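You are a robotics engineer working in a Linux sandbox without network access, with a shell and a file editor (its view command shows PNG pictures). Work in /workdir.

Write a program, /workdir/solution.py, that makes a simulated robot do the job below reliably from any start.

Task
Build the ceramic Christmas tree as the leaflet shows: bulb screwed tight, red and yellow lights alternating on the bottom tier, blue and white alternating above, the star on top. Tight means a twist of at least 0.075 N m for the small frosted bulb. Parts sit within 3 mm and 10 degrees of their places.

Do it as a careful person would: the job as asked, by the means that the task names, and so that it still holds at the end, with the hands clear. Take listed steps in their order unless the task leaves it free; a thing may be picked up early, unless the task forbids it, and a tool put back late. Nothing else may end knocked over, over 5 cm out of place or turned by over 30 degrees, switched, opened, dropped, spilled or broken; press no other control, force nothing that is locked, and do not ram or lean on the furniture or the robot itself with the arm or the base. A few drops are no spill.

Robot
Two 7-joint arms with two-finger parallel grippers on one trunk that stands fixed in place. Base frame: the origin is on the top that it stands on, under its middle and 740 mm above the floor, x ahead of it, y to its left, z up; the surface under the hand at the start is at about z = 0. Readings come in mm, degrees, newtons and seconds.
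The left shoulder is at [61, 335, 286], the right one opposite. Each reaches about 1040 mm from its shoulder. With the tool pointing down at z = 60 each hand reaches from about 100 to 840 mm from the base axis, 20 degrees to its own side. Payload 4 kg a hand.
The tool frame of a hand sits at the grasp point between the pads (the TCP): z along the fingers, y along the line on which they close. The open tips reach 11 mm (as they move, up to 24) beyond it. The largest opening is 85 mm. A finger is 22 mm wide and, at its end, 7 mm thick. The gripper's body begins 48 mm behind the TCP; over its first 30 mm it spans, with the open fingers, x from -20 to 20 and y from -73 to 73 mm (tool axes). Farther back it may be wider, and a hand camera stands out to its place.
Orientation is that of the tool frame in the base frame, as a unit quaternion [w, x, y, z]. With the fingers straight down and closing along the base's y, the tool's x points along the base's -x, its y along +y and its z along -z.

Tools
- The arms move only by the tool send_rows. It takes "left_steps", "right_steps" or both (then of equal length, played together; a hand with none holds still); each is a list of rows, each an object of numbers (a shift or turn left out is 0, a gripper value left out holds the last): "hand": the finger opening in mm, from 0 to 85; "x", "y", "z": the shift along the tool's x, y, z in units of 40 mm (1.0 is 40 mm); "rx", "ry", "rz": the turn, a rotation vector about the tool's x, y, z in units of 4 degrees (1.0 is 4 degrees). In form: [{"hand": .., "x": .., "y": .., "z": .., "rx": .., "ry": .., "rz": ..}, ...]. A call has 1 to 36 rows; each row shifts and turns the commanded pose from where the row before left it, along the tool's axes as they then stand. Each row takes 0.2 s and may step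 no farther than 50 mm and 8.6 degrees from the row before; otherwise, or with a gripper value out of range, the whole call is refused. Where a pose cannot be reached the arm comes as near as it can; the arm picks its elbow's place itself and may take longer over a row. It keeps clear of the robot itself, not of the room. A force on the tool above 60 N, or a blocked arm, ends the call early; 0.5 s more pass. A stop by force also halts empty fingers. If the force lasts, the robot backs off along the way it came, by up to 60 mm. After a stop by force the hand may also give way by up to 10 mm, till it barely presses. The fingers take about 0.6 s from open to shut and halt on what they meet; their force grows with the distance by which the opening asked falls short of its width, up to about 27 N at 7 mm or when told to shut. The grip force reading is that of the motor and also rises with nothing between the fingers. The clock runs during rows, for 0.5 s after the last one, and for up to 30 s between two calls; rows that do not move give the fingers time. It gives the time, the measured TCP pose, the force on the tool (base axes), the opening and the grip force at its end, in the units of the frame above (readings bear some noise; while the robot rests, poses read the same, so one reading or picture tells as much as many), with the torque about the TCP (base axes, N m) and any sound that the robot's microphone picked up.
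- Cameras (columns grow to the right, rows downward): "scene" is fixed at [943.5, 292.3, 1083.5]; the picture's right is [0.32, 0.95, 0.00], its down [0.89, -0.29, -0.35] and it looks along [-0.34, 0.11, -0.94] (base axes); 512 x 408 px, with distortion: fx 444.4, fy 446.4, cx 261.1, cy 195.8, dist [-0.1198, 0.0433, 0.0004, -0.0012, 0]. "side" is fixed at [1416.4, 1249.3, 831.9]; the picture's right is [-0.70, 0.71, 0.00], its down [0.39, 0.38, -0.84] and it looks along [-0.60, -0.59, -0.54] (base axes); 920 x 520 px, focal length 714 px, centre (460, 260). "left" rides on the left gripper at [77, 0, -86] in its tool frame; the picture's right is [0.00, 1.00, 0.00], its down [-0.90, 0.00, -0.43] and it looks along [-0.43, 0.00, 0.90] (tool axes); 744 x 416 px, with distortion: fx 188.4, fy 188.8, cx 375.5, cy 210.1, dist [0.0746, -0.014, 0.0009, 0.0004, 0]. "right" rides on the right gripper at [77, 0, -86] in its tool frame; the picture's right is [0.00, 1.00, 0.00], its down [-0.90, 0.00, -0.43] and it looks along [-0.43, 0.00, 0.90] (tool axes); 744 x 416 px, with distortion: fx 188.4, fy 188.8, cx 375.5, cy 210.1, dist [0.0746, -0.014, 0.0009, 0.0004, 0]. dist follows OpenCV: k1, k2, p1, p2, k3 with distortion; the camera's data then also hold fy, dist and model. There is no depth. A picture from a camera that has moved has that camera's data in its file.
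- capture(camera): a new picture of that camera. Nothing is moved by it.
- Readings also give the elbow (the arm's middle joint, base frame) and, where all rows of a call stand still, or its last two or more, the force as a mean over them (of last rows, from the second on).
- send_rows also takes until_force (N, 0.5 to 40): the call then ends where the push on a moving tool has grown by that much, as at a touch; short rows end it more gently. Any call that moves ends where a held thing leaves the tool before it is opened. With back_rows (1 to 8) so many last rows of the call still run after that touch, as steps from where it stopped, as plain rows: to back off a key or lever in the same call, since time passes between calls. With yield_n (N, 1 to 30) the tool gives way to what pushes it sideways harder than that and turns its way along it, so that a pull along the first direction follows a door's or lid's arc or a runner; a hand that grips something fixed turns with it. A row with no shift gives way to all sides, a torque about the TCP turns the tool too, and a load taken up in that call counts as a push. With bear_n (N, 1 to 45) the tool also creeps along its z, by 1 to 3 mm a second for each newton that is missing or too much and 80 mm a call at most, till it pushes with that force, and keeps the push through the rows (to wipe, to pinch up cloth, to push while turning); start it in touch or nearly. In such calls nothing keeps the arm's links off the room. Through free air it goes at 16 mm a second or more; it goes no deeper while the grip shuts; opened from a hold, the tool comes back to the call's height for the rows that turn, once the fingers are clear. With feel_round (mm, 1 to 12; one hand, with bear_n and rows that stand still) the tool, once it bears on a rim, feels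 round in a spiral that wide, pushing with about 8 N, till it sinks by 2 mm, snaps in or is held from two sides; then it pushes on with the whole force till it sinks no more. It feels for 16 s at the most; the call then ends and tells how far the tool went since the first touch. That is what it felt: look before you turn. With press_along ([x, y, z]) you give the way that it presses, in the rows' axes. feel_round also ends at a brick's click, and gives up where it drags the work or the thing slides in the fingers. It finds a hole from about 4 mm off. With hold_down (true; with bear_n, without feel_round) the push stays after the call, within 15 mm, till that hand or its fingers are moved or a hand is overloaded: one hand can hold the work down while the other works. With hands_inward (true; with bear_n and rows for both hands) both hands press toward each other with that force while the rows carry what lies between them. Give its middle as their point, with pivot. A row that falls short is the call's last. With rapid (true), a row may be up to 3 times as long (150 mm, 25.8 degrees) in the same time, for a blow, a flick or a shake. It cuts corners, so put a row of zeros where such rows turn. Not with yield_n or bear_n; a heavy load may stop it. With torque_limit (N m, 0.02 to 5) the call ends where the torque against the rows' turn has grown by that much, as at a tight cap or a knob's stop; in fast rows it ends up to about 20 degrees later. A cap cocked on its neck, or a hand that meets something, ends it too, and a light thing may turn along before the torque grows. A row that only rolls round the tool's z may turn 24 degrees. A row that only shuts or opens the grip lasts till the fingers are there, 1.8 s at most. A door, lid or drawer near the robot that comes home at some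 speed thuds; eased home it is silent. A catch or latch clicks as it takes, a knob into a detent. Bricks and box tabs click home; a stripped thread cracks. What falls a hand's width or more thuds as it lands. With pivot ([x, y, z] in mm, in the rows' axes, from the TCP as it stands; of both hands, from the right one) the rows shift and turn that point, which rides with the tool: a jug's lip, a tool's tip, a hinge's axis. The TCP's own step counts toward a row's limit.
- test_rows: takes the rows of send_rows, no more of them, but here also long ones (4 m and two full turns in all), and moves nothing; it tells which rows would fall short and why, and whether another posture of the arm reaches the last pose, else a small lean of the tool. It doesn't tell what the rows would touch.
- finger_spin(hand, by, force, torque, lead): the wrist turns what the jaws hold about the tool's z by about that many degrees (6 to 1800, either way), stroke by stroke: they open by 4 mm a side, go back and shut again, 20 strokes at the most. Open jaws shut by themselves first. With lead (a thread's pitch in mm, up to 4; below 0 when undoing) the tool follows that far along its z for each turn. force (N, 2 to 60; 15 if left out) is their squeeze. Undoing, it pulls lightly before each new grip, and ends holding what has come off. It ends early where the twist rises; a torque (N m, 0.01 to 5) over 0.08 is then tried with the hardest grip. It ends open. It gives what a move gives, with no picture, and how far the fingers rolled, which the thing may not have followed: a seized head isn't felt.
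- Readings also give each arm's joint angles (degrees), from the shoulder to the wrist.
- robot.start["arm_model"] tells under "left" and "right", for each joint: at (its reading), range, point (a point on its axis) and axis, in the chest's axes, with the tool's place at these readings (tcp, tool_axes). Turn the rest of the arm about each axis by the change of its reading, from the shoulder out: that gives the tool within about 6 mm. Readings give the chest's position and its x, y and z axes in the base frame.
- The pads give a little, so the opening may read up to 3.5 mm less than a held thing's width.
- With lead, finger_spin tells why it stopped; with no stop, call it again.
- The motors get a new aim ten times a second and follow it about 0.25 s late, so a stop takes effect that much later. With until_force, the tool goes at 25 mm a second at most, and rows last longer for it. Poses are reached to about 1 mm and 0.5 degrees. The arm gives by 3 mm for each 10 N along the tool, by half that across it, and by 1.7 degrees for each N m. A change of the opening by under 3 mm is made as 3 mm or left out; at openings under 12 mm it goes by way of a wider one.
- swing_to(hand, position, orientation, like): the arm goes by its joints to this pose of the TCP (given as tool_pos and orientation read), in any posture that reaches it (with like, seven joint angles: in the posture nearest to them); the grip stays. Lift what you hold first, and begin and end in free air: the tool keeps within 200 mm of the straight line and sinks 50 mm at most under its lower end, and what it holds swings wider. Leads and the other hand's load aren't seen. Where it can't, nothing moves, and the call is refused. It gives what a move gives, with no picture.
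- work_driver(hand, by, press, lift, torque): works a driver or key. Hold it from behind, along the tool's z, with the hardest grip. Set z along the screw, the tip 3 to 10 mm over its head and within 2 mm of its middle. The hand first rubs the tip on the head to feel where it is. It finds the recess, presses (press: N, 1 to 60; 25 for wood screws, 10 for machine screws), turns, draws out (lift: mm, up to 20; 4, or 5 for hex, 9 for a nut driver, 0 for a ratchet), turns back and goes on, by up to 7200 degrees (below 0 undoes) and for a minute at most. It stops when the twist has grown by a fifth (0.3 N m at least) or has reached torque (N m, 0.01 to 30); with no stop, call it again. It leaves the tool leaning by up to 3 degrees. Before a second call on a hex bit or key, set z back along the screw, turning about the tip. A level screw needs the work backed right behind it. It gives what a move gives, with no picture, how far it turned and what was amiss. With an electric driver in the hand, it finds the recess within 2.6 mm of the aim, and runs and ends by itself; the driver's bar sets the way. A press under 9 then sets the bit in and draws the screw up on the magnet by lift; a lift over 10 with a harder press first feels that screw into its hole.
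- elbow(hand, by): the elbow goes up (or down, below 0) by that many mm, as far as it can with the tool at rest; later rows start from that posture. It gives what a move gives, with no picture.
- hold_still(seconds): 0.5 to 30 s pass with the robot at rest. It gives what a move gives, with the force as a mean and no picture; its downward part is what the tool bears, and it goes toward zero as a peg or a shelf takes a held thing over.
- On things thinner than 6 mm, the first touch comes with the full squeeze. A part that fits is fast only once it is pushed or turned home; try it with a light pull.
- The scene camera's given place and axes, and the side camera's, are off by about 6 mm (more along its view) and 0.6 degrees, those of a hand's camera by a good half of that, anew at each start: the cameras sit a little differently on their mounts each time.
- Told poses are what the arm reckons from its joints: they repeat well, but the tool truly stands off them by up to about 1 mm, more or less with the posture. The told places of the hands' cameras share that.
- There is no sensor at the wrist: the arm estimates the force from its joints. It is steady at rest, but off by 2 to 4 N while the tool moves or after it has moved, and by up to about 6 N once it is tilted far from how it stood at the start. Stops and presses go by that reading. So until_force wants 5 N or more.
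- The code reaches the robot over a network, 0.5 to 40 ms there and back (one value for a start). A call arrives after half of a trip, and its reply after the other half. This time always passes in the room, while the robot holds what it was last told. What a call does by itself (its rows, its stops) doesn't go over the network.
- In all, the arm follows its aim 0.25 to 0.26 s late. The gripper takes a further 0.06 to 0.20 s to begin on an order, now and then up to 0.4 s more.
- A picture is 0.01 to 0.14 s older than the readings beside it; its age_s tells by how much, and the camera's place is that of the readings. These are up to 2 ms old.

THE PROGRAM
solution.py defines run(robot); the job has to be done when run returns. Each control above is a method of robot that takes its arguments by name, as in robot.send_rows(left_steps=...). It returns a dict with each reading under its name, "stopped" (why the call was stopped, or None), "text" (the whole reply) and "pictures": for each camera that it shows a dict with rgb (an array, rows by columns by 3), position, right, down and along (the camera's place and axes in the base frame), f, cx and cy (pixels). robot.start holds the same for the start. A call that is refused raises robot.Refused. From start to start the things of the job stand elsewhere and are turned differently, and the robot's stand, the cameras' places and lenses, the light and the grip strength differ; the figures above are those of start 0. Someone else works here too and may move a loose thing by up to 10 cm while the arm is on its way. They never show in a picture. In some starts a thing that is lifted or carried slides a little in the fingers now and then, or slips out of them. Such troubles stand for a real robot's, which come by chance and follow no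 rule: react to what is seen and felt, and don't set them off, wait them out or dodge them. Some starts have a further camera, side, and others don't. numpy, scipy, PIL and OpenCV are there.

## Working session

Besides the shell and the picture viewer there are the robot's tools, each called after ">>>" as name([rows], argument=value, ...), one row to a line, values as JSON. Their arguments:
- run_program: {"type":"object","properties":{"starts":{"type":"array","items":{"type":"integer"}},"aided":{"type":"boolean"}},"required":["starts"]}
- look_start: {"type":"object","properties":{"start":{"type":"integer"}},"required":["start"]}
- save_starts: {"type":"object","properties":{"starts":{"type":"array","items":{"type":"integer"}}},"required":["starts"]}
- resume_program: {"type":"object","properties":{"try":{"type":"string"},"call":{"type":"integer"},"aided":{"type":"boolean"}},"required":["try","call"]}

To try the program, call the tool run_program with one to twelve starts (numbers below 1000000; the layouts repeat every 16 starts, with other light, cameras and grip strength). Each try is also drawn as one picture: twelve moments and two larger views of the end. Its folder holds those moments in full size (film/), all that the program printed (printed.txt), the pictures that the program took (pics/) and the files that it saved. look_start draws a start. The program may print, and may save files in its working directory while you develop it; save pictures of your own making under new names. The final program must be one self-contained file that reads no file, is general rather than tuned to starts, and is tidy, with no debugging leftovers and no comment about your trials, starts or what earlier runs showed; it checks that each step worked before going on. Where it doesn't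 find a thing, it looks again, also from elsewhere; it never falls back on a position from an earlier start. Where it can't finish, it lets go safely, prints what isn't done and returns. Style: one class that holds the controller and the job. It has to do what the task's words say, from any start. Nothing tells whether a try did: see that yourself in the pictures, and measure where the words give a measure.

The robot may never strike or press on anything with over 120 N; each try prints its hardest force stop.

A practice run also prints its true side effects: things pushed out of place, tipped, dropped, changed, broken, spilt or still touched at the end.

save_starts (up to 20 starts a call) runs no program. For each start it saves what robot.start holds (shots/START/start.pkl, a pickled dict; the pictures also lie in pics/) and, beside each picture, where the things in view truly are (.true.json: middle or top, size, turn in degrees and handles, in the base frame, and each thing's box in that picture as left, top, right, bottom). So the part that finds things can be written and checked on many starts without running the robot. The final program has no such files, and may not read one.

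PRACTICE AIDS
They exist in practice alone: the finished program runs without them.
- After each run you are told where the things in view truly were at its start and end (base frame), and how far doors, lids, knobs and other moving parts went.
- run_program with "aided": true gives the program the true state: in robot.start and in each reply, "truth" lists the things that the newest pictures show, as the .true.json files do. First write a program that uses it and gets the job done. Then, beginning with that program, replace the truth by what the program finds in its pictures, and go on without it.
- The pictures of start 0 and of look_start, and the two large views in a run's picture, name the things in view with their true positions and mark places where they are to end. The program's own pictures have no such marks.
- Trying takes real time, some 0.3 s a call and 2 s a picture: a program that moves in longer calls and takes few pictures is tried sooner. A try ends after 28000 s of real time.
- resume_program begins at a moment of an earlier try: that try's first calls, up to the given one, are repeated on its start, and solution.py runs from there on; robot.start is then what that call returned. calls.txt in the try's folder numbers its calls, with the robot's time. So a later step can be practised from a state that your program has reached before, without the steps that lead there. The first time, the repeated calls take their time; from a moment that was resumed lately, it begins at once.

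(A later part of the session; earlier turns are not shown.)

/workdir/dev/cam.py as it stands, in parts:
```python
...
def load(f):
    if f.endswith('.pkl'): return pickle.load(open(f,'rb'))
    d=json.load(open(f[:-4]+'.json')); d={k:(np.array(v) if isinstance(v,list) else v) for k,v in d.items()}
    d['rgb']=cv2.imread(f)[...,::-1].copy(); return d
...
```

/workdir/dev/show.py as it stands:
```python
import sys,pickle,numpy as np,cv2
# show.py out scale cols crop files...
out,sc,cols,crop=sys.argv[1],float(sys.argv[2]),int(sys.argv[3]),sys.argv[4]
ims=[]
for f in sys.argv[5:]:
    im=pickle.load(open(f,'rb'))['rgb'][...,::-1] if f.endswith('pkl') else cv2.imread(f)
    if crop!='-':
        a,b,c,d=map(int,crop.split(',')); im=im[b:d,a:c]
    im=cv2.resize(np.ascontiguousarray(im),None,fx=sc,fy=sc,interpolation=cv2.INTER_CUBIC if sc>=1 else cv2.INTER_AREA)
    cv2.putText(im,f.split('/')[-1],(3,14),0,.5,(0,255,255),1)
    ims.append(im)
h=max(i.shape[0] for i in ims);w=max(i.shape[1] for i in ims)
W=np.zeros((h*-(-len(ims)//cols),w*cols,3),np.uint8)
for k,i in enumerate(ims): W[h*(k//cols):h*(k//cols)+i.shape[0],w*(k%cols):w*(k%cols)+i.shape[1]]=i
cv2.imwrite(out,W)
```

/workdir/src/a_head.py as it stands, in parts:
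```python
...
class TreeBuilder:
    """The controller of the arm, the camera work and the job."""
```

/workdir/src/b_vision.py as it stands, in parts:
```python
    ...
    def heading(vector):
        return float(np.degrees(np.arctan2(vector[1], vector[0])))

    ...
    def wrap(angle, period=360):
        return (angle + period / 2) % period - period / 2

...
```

View /workdir/start0/pics/000_scene.png

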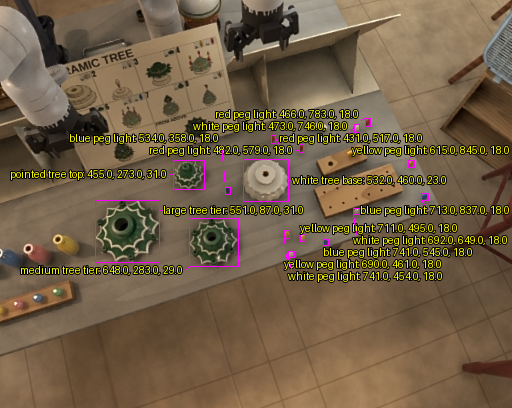

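View /workdir/start0/pics/000_side.png

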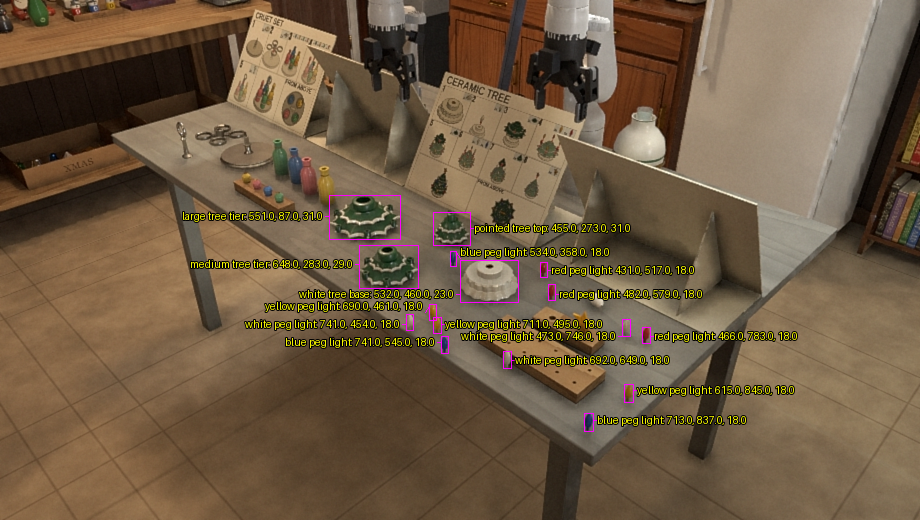

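```bash
cd /workdir && ls runs runs/007_start0 runs/008_start0 runs/010_start0 shots shots/0 shots/0/pics; cat dev/e6.py dev/e7.py dev/e8.py; cat shots/0/pics/*scene*.true.json | head -c 2500
```

```text
runs:
002_start14
003_start0
004_start0
005_start0
006_start0
007_start0
008_start0
009_start0
010_start0
011_start1
011_start2
011_start3
011_start4
011_start5
011_start6
011_start7
011_start8
012_start0
012_start10
012_start11
012_start12
012_start13
012_start14
012_start15
012_start9

runs/007_start0:
calls.txt
film
film.png
pics
printed.txt
solution.py
x_b0.pkl
x_b1.pkl
x_b2.pkl
x_b2s.pkl
x_b3.pkl
x_b4.pkl
x_b5.pkl
x_b5s.pkl
x_laid.pkl

runs/008_start0:
calls.txt
film
film.png
pics
printed.txt
solution.py
x_c0.pkl
x_c1.pkl
x_c2.pkl
x_c3.pkl
x_c3s.pkl
x_c4.pkl
x_c5.pkl
x_c6.pkl

runs/010_start0:
calls.txt
film
film.png
pics
printed.txt
solution.py
x_h0a.pkl
x_h0b.pkl
x_h10a.pkl
x_h10b.pkl
x_h11a.pkl
x_h11b.pkl
x_h12a.pkl
x_h12b.pkl
x_h1a.pkl
x_h1b.pkl
x_h2a.pkl
x_h2b.pkl
x_h3a.pkl
x_h3b.pkl
x_h4a.pkl
x_h4b.pkl
x_h5a.pkl
x_h5b.pkl
x_h6a.pkl
x_h6b.pkl
x_h7a.pkl
x_h7b.pkl
x_h8a.pkl
x_h8b.pkl
x_h9a.pkl
x_h9b.pkl

shots:
0
1
10
11
12
13
14
15
2
3
4
5
6
7
8
9

shots/0:
pics
start.pkl

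shots/0/pics:
000_left.json
000_left.png
000_left.true.json
000_right.json
000_right.png
000_right.true.json
000_scene.json
000_scene.png
000_scene.true.json
000_side.json
000_side.png
000_side.true.json
def run(robot):
    d=Dev(robot);L='left'
    c=np.array([548,645,0]);R=down(-90)
    d.fine(L,c+[0,0,130],R,w=45);d.fine(L,c+[0,0,73],R,step=15); d.shot(L,'c0')
    d.grip(L,0); d.shot(L,'c1'); d.rel(L,[0,0,50],step=20)
    B=np.array([532.4,459.4,46.]);R=down(-20)
    d.go(L,B+[0,0,49+30],R); d.fine(L,B+[0,0,49+4],R,step=10); d.shot(L,'c2')
    d.fine(L,B+[0,0,49-14],R,step=1,until_force=6); d.say(); d.shot(L,'c3');d.shot('side','c3s')
    for i in range(3):
        d.last=robot.finger_spin(hand='left',by=900,torque=0.1,lead=2.5,force=20); d.say(); d.shot(L,f'c{4+i}'); d.tr('base')
def run(robot):
    d=Dev(robot);L='left'
    for tq in(.08,.12,.15,.2,.3):
        d.last=robot.finger_spin(hand='left',by=30,torque=tq,lead=0.1,force=20); print(tq,d.last['text'].split('\n')[-3:]); d.tr('base')
    d.rel(L,[0,0,80],w=85)
    c=np.array([551,86,0.]);R=down(-180)
    d.go(L,c+[0,0,165],R);d.fine(L,c+[0,0,110],R); d.fine(L,c+[0,0,65],R,step=15);d.grip(L,0);d.shot(L,'l0')
    d.rel(L,[0,0,100],step=20);d.shot(L,'l1')
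    B=np.array([t['centre'] for t in robot.capture(camera='scene')['truth'] if 'base' in t['name']][0]);B[2]=0
    d.fine(L,B+[0,0,165],R);d.shot(L,'l2');d.fine(L,B+[0,0,65+50],R,step=10);d.shot(L,'l3')
    d.fine(L,B+[0,0,65+20],R,step=1.5,until_force=10);d.say();d.grip(L,85);d.shot('side','l4');d.tr('large');d.tr('base')
    d.rel(L,[0,0,60]);d.shot(L,'l5')
def run(robot):
    d=Dev(robot);L='left'
    c=np.array([482,579,0.]);R=down(-180)
    d.go(L,c+[0,0,160],R,w=30);d.fine(L,c+[0,0,70],R);d.fine(L,c+[0,0,40],R,step=8);d.grip(L,0);d.rel(L,[0,0,90],step=20)
    H=np.array([602.8,455.3,54.])
    def st():
        T=robot.capture(camera='scene')['truth']
        print('   ',[(t['name'][:3],t['centre'],t['yaw'],t['tilt']) for t in T if 'large' in t['name'] or ('red' in t['name'] and t['centre'][2]>30)])
    for k,off in enumerate([(0,0),(0,1),(0,-1),(1,0),(-1,0),(0,1.7),(0,-1.7),(1.7,0),(-1.7,0),(0,2.5),(2.5,0),(-2.5,0),(3.5,0)]):
        P=H+np.r_[off,40]
        print('==',off)
        d.fine(L,P+[0,0,12],R,step=20);d.fine(L,P+[0,0,3],R,step=3); d.shot(L,f'h{k}a')
        d.fine(L,P+[0,0,-12],R,step=1,until_force=6); d.shot(L,f'h{k}b'); st()
        d.rel(L,[0,0,22],step=4)
{"time_s": 0.0, "things": [{"name": "white tree base", "centre": [532.0, 460.0, 23.0], "size": [114.0, 114.0, 46.0], "yaw": 81.0, "tilt": 0, "foot_top_z": [0.0, 46.0], "box": [243, 159, 288, 201]}, {"name": "large tree tier", "centre": [551.0, 87.0, 31.0], "size": [161.0, 158.0, 61.0], "yaw": 116.0, "tilt": 0, "foot_top_z": [0.0, 61.0], "box": [95, 200, 159, 262]}, {"name": "red peg light", "centre": [431.0, 517.0, 18.0], "size": [13.0, 12.0, 36.0], "yaw": -16.0, "tilt": 0, "foot_top_z": [0.0, 36.0], "box": [271, 135, 275, 143]}, {"name": "yellow peg light", "centre": [615.0, 845.0, 18.0], "size":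 [13.0, 12.0, 36.0], "yaw": -97.0, "tilt": 0, "foot_top_z": [0.0, 36.0], "box": [408, 160, 414, 167]}, {"name": "red peg light", "centre": [482.0, 579.0, 18.0], "size": [13.0, 12.0, 36.0], "yaw": -79.0, "tilt": 0, "foot_top_z": [0.0, 36.0], "box": [299, 144, 303, 152]}, {"name": "yellow peg light", "centre": [711.0, 495.0, 18.0], "size": [13.0, 12.0, 36.0], "yaw": 82.0, "tilt": 0, "foot_top_z": [0.0, 36.0], "box": [300, 234, 305, 241]}, {"name": "red peg light", "centre": [466.0, 783.0, 18.0], "size": [13.0, 12.0, 36.0], "yaw": 57.0, "tilt": 0, "foot_top_z": [0.0, 36.0], "box": [365, 118, 370, 126]}, {"name": "yellow peg light", "centre": [690.0, 461.0, 18.0], "size": [13.0, 12.0, 36.0], "yaw": 4.0, "tilt": 0, "foot_top_z": [0.0, 36.0], "box": [284, 230, 289, 238]}, {"name": "medium tree tier", "centre": [648.0, 283.0, 29.0], "size": [121.0, 118.0, 58.0], "yaw": 106.0, "tilt": 0, "foot_top_z": [0.0, 58.0], "box": [189, 218, 238, 266]}, {"name": "blue peg light", "centre": [534.0, 358.0, 18.0], "size": [13.0, 12.0, 36.0], "yaw": 169.0, "tilt": 0, "foot_top_z": [0.0, 36.0], "box": [225, 187, 230, 194]}, {"name": "white peg light", "centre": [473.0, 746.0, 18.0], "size": [13.0, 12.0, 36.0], "yaw": 178.0, "tilt": 0, "foot_top_z": [0.0, 36.0], "box": [354, 124, 359, 132]}, {"name": "blue peg light", "centre": [713.0, 837.0, 18.0], "size": [13.0, 12.0, 36.0], "yaw": -55.0, "tilt": 0, "foot_top_z": [0.0, 36.0], "box": [421, 193, 428, 200]}, {"name": "white peg light", "centre": [692.0, 649.0, 18.0], "size": [13.0, 12.0, 36.0], "yaw": 158.0, "tilt": 0, "foot_top_z": [0.0, 36.0], "box": [353, 208, 359, 214]}, {"name": "blue peg light", "centre": [741.0, 545.0, 18.0], "size": [13.0, 12.0, 36.0], "yaw": -157.0, "tilt": 0, "foot_top_z": [0.0, 36.0], "box": [323, 239, 328, 245]}, {"name":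 "white peg light", "centre": [741.0, 454.0, 18.0], "size": [13.0, 12.0, 36.0], "yaw": -99
```

```bash
cd /workdir && export OMP_NUM_THREADS=1 && python3 dev/show.py v/a.png 2.5 3 262,110,492,330 runs/007_start0/x_b{1,2,4,5}.pkl runs/008_start0/x_c{0,1,2,3,5}.pkl; cat runs/008_start0/printed.txt | cut -c1-260 | head -30; cat dev/t6.py
```

```text
fine [548 645 130] err [ 0.2  0.6 -1. ] 0.23 F [1.2, 1.1, 0.6] M [-0.14, 0.23, -0.09] w 44.8 None t 55.7
fine [548 645  73] err [-0.2  0.   0.3] 0.5 F [-0.4, 2.3, 1.4] M [-0.32, 0.03, -0.14] w 44.8 None t 57.6
grip 0 21.6 26.9 [-0.4, 2.3, 1.6] None
go left [547.8 645.1 123.4] err [ 0.5 -0.2  0.2] 0.16 F [1.0, 2.5, -1.1] w 21.6 j [-19.6, 47.0, 26.1, 73.0, -20.9, 64.0, -42.7] elb 570.0 None t 60.2
go left [532.4 459.4 125. ] err [0.  0.4 0.3] 0.37 F [0.5, 2.3, -0.5] w 21.6 j [11.8, 41.2, 45.0, 93.7, -32.7, 59.3, -116.7] elb 598.9 None t 62.6
fine [532.4 459.4  99. ] err [-0.1  0.1 -0.6] 0.18 F [1.6, 2.0, 0.3] M [-0.37, 0.31, -0.27] w 21.6 None t 64.4
fine [532.4 459.4  81. ] err [0.7 0.  8.5] 0.18 F [2.1, 1.1, 1.3] M [-0.28, 0.29, -0.02] w 21.6 stopped in row 14 (left hand): the force on the tool changed by as much as was asked; the commanded pose now lies on the row's line, as far along as the tool got t 
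['t: 67.6', 'left_tool_pos: [533.1, 459.4, 89.5]', 'left_orientation: [0.001, 0.173, 0.985, -0.001]', 'left_ft_force: [2.1, 1.1, 1.3]', 'left_moment: [-0.28, 0.29, -0.02]', 'left_gripper_width: 21.6', 'left_grasp_force: 26.4', 'left_joint angles: [10.5, 44.0, 
['t: 135.2', 'left_tool_pos: [532.4, 461.5, 84.6]', 'left_orientation: [-0.003, 0.983, -0.181, 0.0]', 'left_ft_force: [-0.4, 3.0, -1.2]', 'left_mean force: [-0.32, 3.14, -1.17]', 'left_moment: [-0.4, -0.02, -0.15]', 'left_gripper_width: 32.0', 'left_grasp_forc
[('white tree base', [532.0, 462.0, 23.0], 79.0, 0)]
['t: 146.1', 'left_tool_pos: [532.3, 461.6, 84.5]', 'left_orientation: [-0.001, 0.979, -0.205, -0.001]', 'left_ft_force: [0.7, 2.2, -0.3]', 'left_mean force: [0.71, 2.24, -0.22]', 'left_moment: [-0.3, 0.14, -0.03]', 'left_gripper_width: 32.0', 'left_grasp_forc
[('white tree base', [532.0, 462.0, 23.0], 78.0, 0)]
['t: 157.2', 'left_tool_pos: [532.2, 461.5, 84.5]', 'left_orientation: [-0.002, 0.976, -0.218, -0.001]', 'left_ft_force: [0.5, 1.3, 2.1]', 'left_mean force: [0.56, 1.25, 2.04]', 'left_moment: [-0.31, 0.16, -0.2]', 'left_gripper_width: 32.0', 'left_grasp_force:
[('white tree base', [532.0, 462.0, 23.0], 77.0, 0)]
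from off import *
import re
b=blank(); b.shoulder=np.array([61,335,286.])
J=pickle.load(open('data/0/x_joints.pkl','rb'))
for k in range(10):
    v=vw(b,f'data/0/x_s{k}.pkl'); ang=Rot.from_matrix(v.tool[1]*(-1,1,-1)).as_euler('ZXY',degrees=True)*(1,1,-1)
    l,st,j=b.posture(v.tool[0],ang); print(ang.round(),round(st),np.round(j),J[k])
import cam
P=[cam.fix(cam.load(f'runs/004_start0/x_large{k}.pkl'),np.array([-.75,.25,-4.43,-.25,-.22,.32])) for k in range(4)]
best=[]
for z in range(70,130,2):
    ims=[cam.ortho(p,(535,-45),z,35,1).astype(float) for p in P[:4] if cam.proj(p,[535,-45,z])[1]<240]
    best.append((np.std(ims,0).mean().round(1),z))
print(sorted(best)[:3],len(ims))
for p in P[:1]: print(cam.onz(p,np.array([905/1.3,(770-541)/1.3]),sorted(best)[0][1]))
b.mount=np.array([-.75,.25,-4.43,-.25,-.22,.32]); b.grey=pickle.load(open('data/found0.pkl','rb'))[1]
for f,c in(('007_start0/x_b5',(549.9,635,9)),('008_start0/x_c5',(532,460,35)),('008_start0/x_c6',(532,460,35))):
    v=vw(b,f'runs/{f}.pkl'); t=b.thing('bulb',c); 
    if '008' in f: q=b.thing('base',(532,460,0)); b.fit(q,[v],(2,2,0,0,0,0)); t.p[:2]=q.p[:2]
    print(b.fit(t,[v],(0,0,3,0,0,0)),t.p)
```

View /workdir/v/a.png

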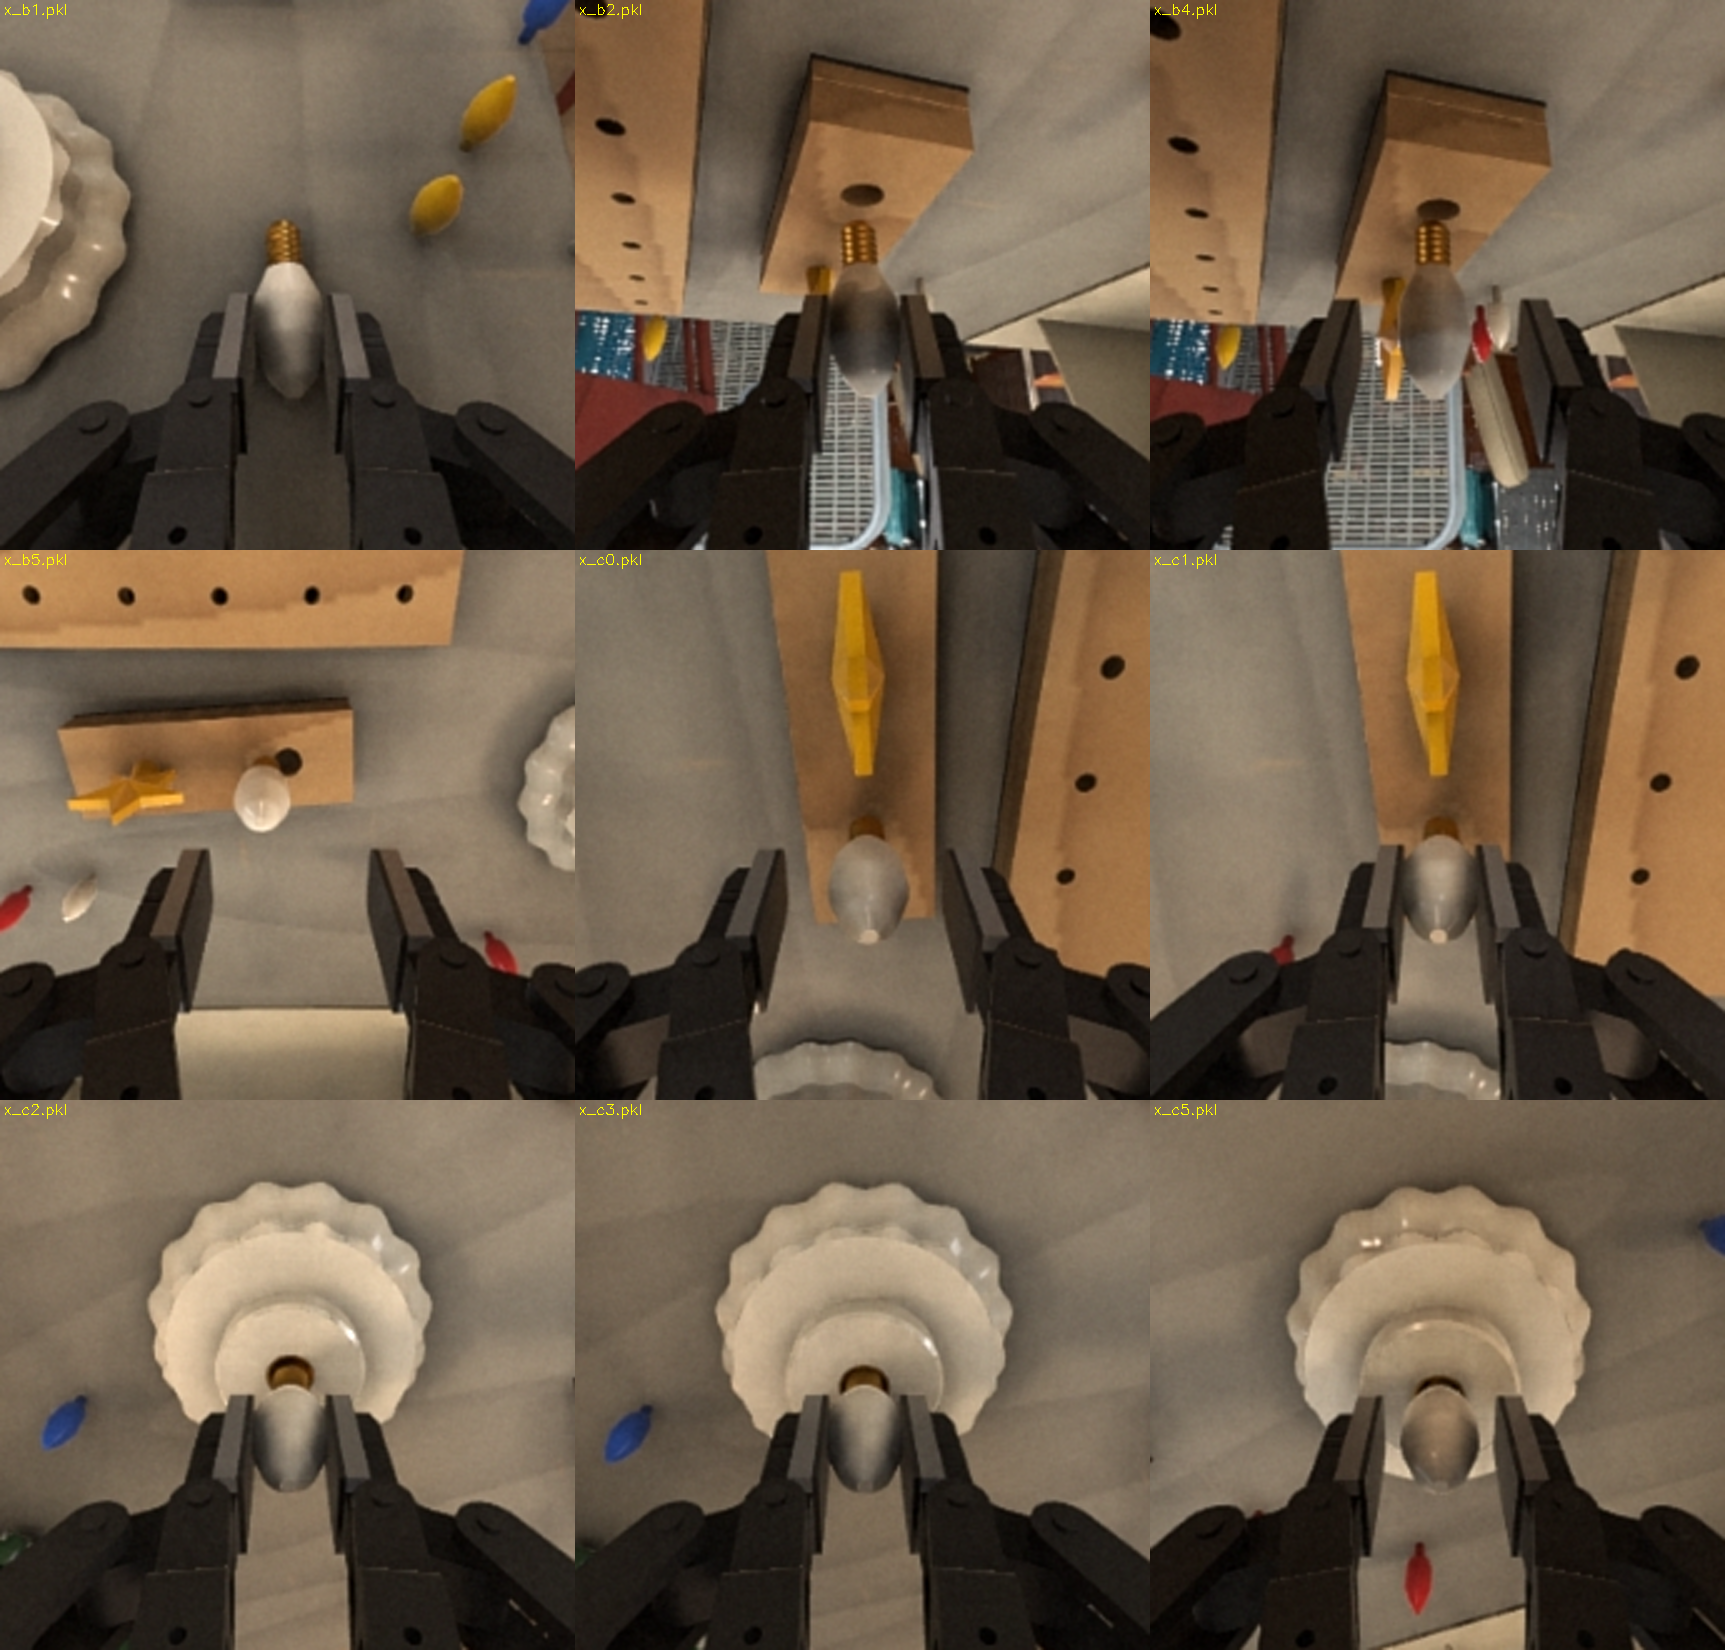

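```bash
cd /workdir && export OMP_NUM_THREADS=1 && cut -c1-200 runs/007_start0/printed.txt | sed -n 8,22p; cut -c1-330 runs/009_start0/printed.txt | head -20; python3 - <<'E'
import pickle,numpy as np
s=pickle.load(open('shots/0/start.pkl','rb'))
print(s.keys()); m=s['arm_model']['left']; print(m['range']); print(s['text'][:300])
E
```

```text
fine [640. 420.  60.] err [0.3 0.4 0.5] 0.11 F [1.6, 1.7, 0.5] M [-0.24, 0.29, -0.12] w 21.6 None t 19.7
fine [640.  420.   27.3] err [0.  0.  0.1] 0.26 F [-0.3, 2.4, -0.1] M [-0.31, -0.12, -0.16] w 21.6 None t 21.6
grip 40 40.0 0.0 [-0.4, 2.2, -0.3] None
go left [640.  419.9  97.3] err [-0.8 -0.2  0.1] 0.11 F [1.4, 2.7, -1.6] w 40.0 j [-18.1, 49.9, -18.3, 71.7, 16.1, 60.6, 88.0] elb 558.8 None t 23.4
go left [640.  404.7 119.2] err [ 0.7 -0.1  0.1] 0.21 F [-0.2, 2.8, -1.9] w 40.0 j [39.2, 66.5, 53.0, 71.5, 2.3, 63.1, -98.7] elb 449.0 None t 29.8
fine [640.  404.7  49.2] err [-0.4 -0.1 -0.3] 0.35 F [-1.1, 2.3, -2.9] M [-0.1, -0.04, -0.07] w 40.0 None t 31.3
fine [640.  404.7  19.2] err [ 3.8  4.  11.7] 3.33 F [-3.5, 6.6, 17.4] M [-2.24, -0.36, -0.23] w 40.0 None t 33.2
grip 0 21.2 26.9 [-4.1, 6.6, 17.2] None
go left [643.9 408.7 151. ] err [ -1.3 -10.5 -12.4] 3.47 F [0.3, 0.9, -3.7] w 21.2 j [40.1, 65.3, 53.8, 70.8, 3.1, 64.7, -98.4] elb 457.2 None t 35.9
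go left [600 560 150] err [-0.8  0.1  0.3] 0.2 F [1.1, 0.1, -0.7] w 21.2 j [-29.7, 45.9, -13.1, 67.9, 10.1, 67.3, 86.5] elb 580.0 None t 41.8
go left [552.7 627.5 123.3] err [ 0.4  0.5 -0.5] 0.38 F [-1.5, 1.6, -3.7] w 21.2 j [-6.1, 50.4, 9.5, 78.3, 37.1, 62.9, 62.1] elb 553.2 None t 43.5
fine [552.7 627.5  79.3] err [-0.3 -0.2  0.3] 0.42 F [-1.2, 0.9, -2.9] M [0.05, 0.08, -0.09] w 21.2 None t 44.9
fine [552.7 627.5  60.3] err [ 0.2 -0.5 14.3] 0.46 F [0.7, 2.3, -1.4] M [-0.21, 0.19, 0.16] w 21.2 stopped in row 7 (left hand): the force on the tool changed by as much as was asked; the commanded po
['t: 46.9', 'left_tool_pos: [552.9, 627.0, 74.6]', 'left_orientation: [-0.193, 0.771, -0.538, -0.282]', 'left_ft_force: [0.7, 2.3, -1.4]', 'left_moment: [-0.21, 0.19, 0.16]', 'left_gripper_width: 21.2
grip 45 44.8 0.3 [0.8, 2.3, -2.2] None
0.08 ['fingers rolled: 1.0', 'strokes: 2', 'stopped: the twist at the wrist rose to the torque asked for']
[('white tree base', [532.0, 462.0, 23.0], 76.0, 0)]
0.12 ['fingers rolled: 2.0', 'strokes: 2', 'stopped: the twist at the wrist rose to the torque asked for']
[('white tree base', [532.0, 462.0, 23.0], 74.0, 0)]
0.15 ['fingers rolled: 2.0', 'strokes: 2', 'stopped: the twist at the wrist rose to the torque asked for']
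[('white tree base', [532.0, 462.0, 23.0], 70.0, 0)]
0.2 ['fingers rolled: 2.0', 'strokes: 2', 'stopped: the twist at the wrist rose to the torque asked for']
[('white tree base', [532.0, 462.0, 23.0], 60.0, 0)]
0.3 ['chest axes: [[1.0, 0.0, 0.0], [0.0, 1.0, 0.0], [0.0, 0.0, 1.0]]', 'fingers rolled: 30.0', 'strokes: 1']
[('white tree base', [532.0, 461.0, 23.0], 33.0, 0)]
go left [532.  460.9 164.6] err [0.  0.3 0. ] 0.47 F [2.1, 0.7, -1.4] w 85.2 j [-30.5, 34.7, -23.9, 89.3, 15.7, 59.4, 79.5] elb 633.1 None t 208.8
go left [551.  86. 165.] err [-0.7  0.6 -1.2] 0.38 F [0.7, 2.2, -1.2] w 85.2 j [24.2, 39.3, -4.1, 77.0, 3.2, 63.8, -28.6] elb 611.9 None t 212.1
fine [551.  86. 110.] err [-0.2 -1.2  0.3] 0.26 F [0.1, 1.6, -1.6] M [-0.28, -0.01, -0.16] w 85.2 None t 214.4
fine [551.  86.  65.] err [-0.4  1.  -0.1] 0.26 F [1.3, 1.4, 0.9] M [-0.29, 0.24, -0.14] w 85.2 None t 216.3
grip 0 52.0 26.8 [1.8, -0.2, 3.4] None
go left [551.4  85.8 168. ] err [-0.5  0.4 -3.4] 0.26 F [0.2, 2.3, -5.8] w 52.0 j [24.0, 39.4, -4.0, 76.5, 2.6, 64.4, -28.1] elb 610.9 None t 219.4
fine [532. 461. 165.] err [-1.  -1.1  1.3] 0.47 F [1.2, 3.3, -2.7] M [-0.38, 0.23, 0.03] w 52.0 None t 222.4
fine [532. 461. 115.] err [ 0.5 -0.1 -0.3] 0.34 F [1.5, 0.2, -3.6] M [-0.09, 0.21, -0.08] w 52.0 None t 224.8
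fine [532. 461.  85.] err [ 0.5  0.  14.9] 0.32 F [0.1, 2.5, -1.8] M [-0.4, 0.17, -0.07] w 52.0 stopped in row 14 (left hand): the force on the tool changed by as much as was asked; the commanded pose now lies on the row's line, as far along as the tool got t 228.2
['t: 228.2', 'left_tool_pos: [532.5, 461.0, 99.9]', 'left_orientation: [0.002, 1.0, -0.002, 0.0]', 'left_ft_force: [0.1, 2.5, -1.8]', 'left_moment: [-0.4, 0.17, -0.07]', 'left_gripper_width: 52.0', 'left_grasp_force: 27.0', 'left_joint angles: [-17.1, 37.6, -2.0, 94.3, 1.4, 48.1, 14.7]', "left joints allow a turn about the tool'
dict_keys(['stopped', 'text', 't', 'left_tool_pos', 'left_orientation', 'left_ft_force', 'left_moment', 'left_gripper_width', 'left_grasp_force', 'left_joint angles', 'left_elbow', 'right_tool_pos', 'right_orientation', 'right_ft_force', 'right_moment', 'right_gripper_width', 'right_grasp_force', 'right_joint angles', 'right_elbow', 'chest position', 'chest axes', 'pictures', 'arm_model'])
[[-175.0, 175.0], [-126.0, 126.0], [-175.0, 175.0], [2.0, 145.0], [-175.0, 175.0], [-117.0, 117.0], [-175.0, 175.0]]
t: 0.0
left_tool_pos: [386.8, 492.6, 343.1]
left_orientation: [0.002, -0.001, 1.0, -0.002]
left_ft_force: [0.0, 0.0, 0.0]
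left_moment: [0.0, 0.0, 0.0]
left_gripper_width: 85.2
left_grasp_force: 0.2
left_joint angles: [13.8, 8.6, 48.1, 93.1, -6.7, 81.2, -145.1]
left_elbow: [126.9, 320.8, 700.9]
right
```

```bash
cd /workdir && export OMP_NUM_THREADS=1 && python3 dev/show.py v/a.png 2.5 3 262,110,492,330 runs/010_start0/x_h{0a,0b,11b}.pkl  && ls runs/004_start0 runs/005_start0 runs/006_start0 runs/009_start0 | tr '\n' ' '
```

```text
runs/004_start0: calls.txt film film.png pics printed.txt solution.py x_base0.pkl x_base1.pkl x_base2.pkl x_base3.pkl x_cal0.pkl x_cal1.pkl x_cal10.pkl x_cal11.pkl x_cal2.pkl x_cal3.pkl x_cal4.pkl x_cal5.pkl x_cal6.pkl x_cal7.pkl x_cal8.pkl x_cal9.pkl x_large0.pkl x_large1.pkl x_large2.pkl x_large3.pkl x_leaf0.pkl x_leaf1.pkl x_leaf2.pkl x_leaf3.pkl x_leaf4.pkl x_leaf5.pkl x_med0.pkl x_med1.pkl x_med2.pkl x_med3.pkl x_top0.pkl x_top1.pkl x_top2.pkl x_top3.pkl  runs/005_start0: calls.txt film film.png pics printed.txt solution.py x_baseh.pkl x_baser0.pkl x_baser1.pkl x_bulb0.pkl x_bulb1.pkl x_bulbr0.pkl x_bulbr1.pkl x_medh.pkl x_medr0.pkl x_medr1.pkl x_peg0.pkl x_peg1.pkl x_peg2.pkl x_peg3.pkl x_peg4.pkl x_pegr0.pkl x_pegr1.pkl x_star0.pkl x_star1.pkl x_starr0.pkl x_starr1.pkl x_toph.pkl x_topr0.pkl x_topr1.pkl  runs/006_start0: calls.txt film film.png pics printed.txt solution.py x_baseside.pkl x_largeside.pkl x_medside.pkl x_s0.pkl x_s1.pkl x_s10.pkl x_s11.pkl x_s12.pkl x_s13.pkl x_s14.pkl x_s15.pkl x_s16.pkl x_s17.pkl x_s18.pkl x_s19.pkl x_s2.pkl x_s20.pkl x_s21.pkl x_s22.pkl x_s23.pkl x_s24.pkl x_s25.pkl x_s26.pkl x_s27.pkl x_s28.pkl x_s29.pkl x_s3.pkl x_s4.pkl x_s5.pkl x_s6.pkl x_s7.pkl x_s8.pkl x_s9.pkl x_topside.pkl  runs/009_start0: calls.txt film film.png pics printed.txt solution.py x_l0.pkl x_l1.pkl x_l2.pkl x_l3.pkl x_l4.pkl x_l5.pkl 
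```

View /workdir/v/a.png

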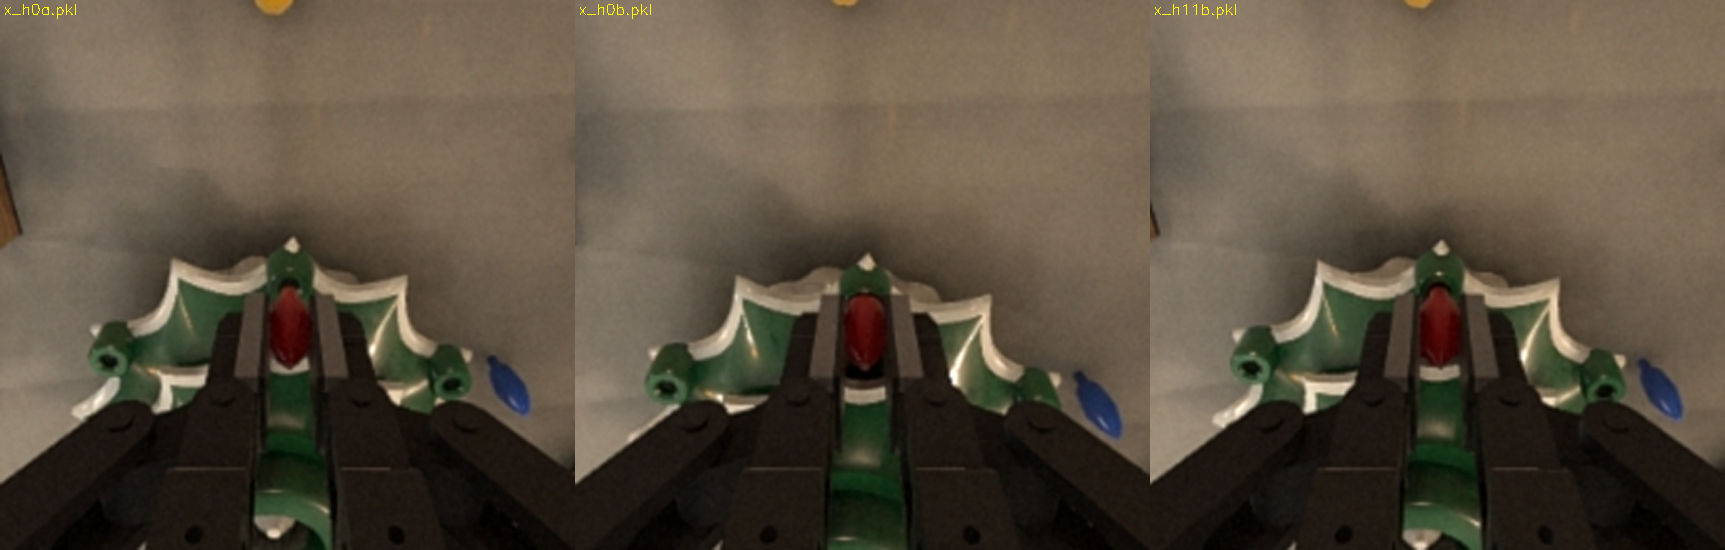

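```bash
cd /workdir && export OMP_NUM_THREADS=1 && cat > dev/t7.py <<'E'
from off import *
import json
for s in range(16):
    T={}
    for f in glob.glob(f'shots/{s}/pics/*.true.json'):
        for t in json.load(open(f))['things']: T[tuple(t['centre'])]=t
    _,_,F=pickle.load(open(f'data/found{s}.pkl','rb'))
    out=[]
    for f in F:
        if f.kind in('bulb','peg') and f.R[2,2]<.5:
            c=TreeBuilder.on(f,UP*LYING[f.kind][0]); 
            real=f.kind=='bulb' or any(t['tilt']>40 and np.linalg.norm(c-t['centre'])<8 for t in T.values())
            if real:
                d=c[:2]-(61,335); out.append(f"{f.colour or 'BULB'} {c[:2].round()} head {TreeBuilder.heading(f.R[:,2]):.0f} reach {np.hypot(*d):.0f} rel {TreeBuilder.wrap(TreeBuilder.heading(f.R[:,2])-TreeBuilder.heading(d)):.0f}")
    print(s,len([t for t in T.values() if 'peg' in t['name']]),sum(t['tilt']>40 for t in T.values()),' | '.join(out))
E
python3 dev/t7.py
```

```text
0 12 0 BULB [433. 652.] head 62 reach 489 rel 22
1 12 0 BULB [431. 725.] head -124 reach 538 rel -170
2 12 0 BULB [481. 816.] head 164 reach 638 rel 115
3 12 1 BULB [543. 583.] head 109 reach 542 rel 82
4 12 0 BULB [440. 744.] head -65 reach 557 rel -112
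5 12 0 BULB [720. 469.] head 123 reach 673 rel 111
6 12 0 BULB [717. 412.] head -58 reach 660 rel -64
7 12 1 BULB [540. 830.] head 19 reach 689 rel -27
8 12 0 BULB [697. 403.] head 9 reach 640 rel 3
9 12 0 BULB [545. 568.] head 129 reach 537 rel 103
10 12 0 BULB [583. 567.] head 48 reach 572 rel 24
11 12 1 BULB [430. 758.] head 83 reach 561 rel 34 | yellow [640. 545.] head 88 reach 616 rel 68
12 12 0 BULB [453. 574.] head -73 reach 459 rel -104
13 12 1 BULB [463. 647.] head -78 reach 508 rel -115 | white [691. 619.] head 10 reach 691 rel -14
14 12 2 BULB [464. 645.] head -142 reach 509 rel -179 | blue [575. 785.] head 180 reach 683 rel 139 | white [671. 536.] head -91 reach 643 rel -109
15 12 0 BULB [411. 413.] head -20 reach 359 rel -32
```

```bash
cd /workdir && grep -rhoi "stopped in row[^|]\{0,200\}" runs/*/printed.txt | sed 's/[0-9.]\+/N/g' | sort | uniq -c; grep -n -i -B3 -A3 "left the\|slip\|no longer" runs/005_start0/printed.txt | cut -c1-260 | head -30; cat dev/e3.py | head -40; tail -5 runs/005_start0/calls.txt
```

```text
     11 stopped in row N (left hand): the force on the tool changed by as much as was asked; the commanded pose now lies on the row's line, as far along as the tool got t N
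      3 stopped in row N (left hand): the force on the tool changed by as much as was asked; the commanded pose now lies on the row's line, as far along as the tool got"]
      1 stopped in row N (left hand): the held thing left the tool; the commanded pose is now the measured one t N
53-go left [455. 273.  72.] err [-0.4  0.1 -0.3] 0.26 F [0.1, 2.7, 1.5] w 84.8 j [12.3, 32.1, 6.1, 114.0, -6.0, 34.4, -2.1] elb 642.2 None t 98.9
54-grip 0 17.6 26.2 [0.4, 3.0, 2.6] None
55-go left [455.  273.  112.9] err [-0.3  0.6 -0.2] 0.11 F [1.7, 2.1, 0.3] w 8.0 j [12.8, 27.3, 6.8, 111.9, -5.0, 41.3, -2.9] elb 660.1 None t 101.7
56:go left [560 400 160] err [-104.1 -126.5  -46.9] 0.34 F [1.3, 2.2, 0.9] w 0.0 j [12.8, 27.4, 6.8, 111.6, -5.0, 41.5, -2.9] elb 659.0 stopped in row 1 (left hand): the held thing left the tool; the commanded pose is now the measured one t 102.1
57-weigh [0.6, 2.6, 0.6] [-0.32, 0.15, -0.11] 0.0
58-go left [560 400 410] err [-0.8  0.   0.6] 0.34 F [-0.4, 2.4, -1.3] w 0.0 j [-3.1, 27.5, 10.4, 51.5, -5.1, 101.2, 11.5] elb 658.9 None t 105.7
59-go left [550. 290. 420.] err [ 0.5 -1.  -0.8] 0.46 F [0.5, 1.9, 0.2] w 0.0 j [7.9, 25.9, 5.8, 52.3, -2.0, 101.9, 11.9] elb 664.1 None t 106.8
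def run(robot):
    d=Dev(robot)
    S=np.array([540,250,370.])
    def station(dist=105,pitch=15,az=75):
        R=down(az+180,-(90-pitch))
        a=np.radians(-pitch+3)
        p=S-R@(np.array([77,0,-86])+dist*np.array([-np.sin(a),0,np.cos(a)]))
        d.go('right',p,R,w=85)
    d.go('left',[550,560,300],down(-180))
    d.go('right',[480,-50,380],down(0))
    station()
    d.weigh('left')
    # peg
    d.go('left',[482,579,90],down(-180),w=30); d.go('left',[482,579,40],down(-180),step=20); d.go('left',[482,579,40],down(-180));d.shot('left','peg0')
    d.grip('left',0); d.shot('left','peg1'); d.rel('left',[0,0,60]);d.shot('left','peg2')
    d.go('left',[540,400,395],down(-180))
    for k,y in enumerate((-195,-105)):
        d.go('left',S+[0,0,25],down(y)); d.shot('right',f'pegr{k}')
    d.go('left',[540,500,395],down(-180))
    d.go('left',[619.2,589,90],down(-180)); d.go('left',[619.2,589,68],down(-180));d.go('left',[619.2,589,68],down(-180));d.shot('left','peg3')
    d.rel('left',[0,0,-16],step=4,until_force=6); d.shot('left','peg4'); d.grip('left',30); d.rel('left',[0,0,60]); d.tr('red')
    # star
    d.go('left',[547,700,120],down(-88-180),w=40); d.go('left',[547,700,66],down(-88-180),step=20); d.go('left',[547,700,66],down(-88-180));d.shot('left','star0')
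    d.grip('left',0); d.rel('left',[0,0,40],step=10); d.shot('left','star1')
    d.go('left',[540,400,395],down(-180))
    for k,y in enumerate((-195,-105)):
        d.go('left',S+[0,0,25],down(y)); d.shot('right',f'starr{k}')
    d.go('left',[540,500,395],down(-180))
    d.go('left',[547,700,120],down(-88-180));d.go('left',[547,700,85],down(-88-180));d.go('left',[547,700,85],down(-88-180))
    d.rel('left',[0,0,-22],step=4,until_force=6); d.grip('left',40); d.rel('left',[0,0,60])
    # bulb, upright grip
    c=np.array([433.5,654,0]); y=62-180
    d.go('left',c+[0,0,120],down(y),w=45);d.go('left',c+[0,0,27],down(y),step=20);d.shot('left','bulb0')
    d.grip('left',0); d.rel('left',[0,0,40],step=10); d.shot('left','bulb1')
    d.go('left',[540,600,200],down(y))
    d.go('left',[540,400,395],down(-180))
    for k,yy in enumerate((-195,-105)):
        d.go('left',S+[0,0,15],down(yy)); d.shot('right',f'bulbr{k}')
    d.go('left',[540,600,395],down(y)); d.go('left',[540,600,150],down(y))
    d.go('left',c+[0,0,120],down(y));d.go('left',c+[0,0,27],down(y),step=20);d.grip('left',45);d.rel('left',[0,0,100])
120 177.9 s send_rows
121 179.0 s send_rows
122 180.5 s send_rows
123 181.6 s send_rows
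124 182.5 s send_rows
```

```bash
cd /workdir && export OMP_NUM_THREADS=1 && python3 dev/show.py v/a.png 2 4 262,90,492,330 runs/005_start0/x_{medh,toph,star1,starr0}.pkl runs/009_start0/x_l{1,2,5}.pkl runs/005_start0/x_topr0.pkl
```

```text
(no output)
```

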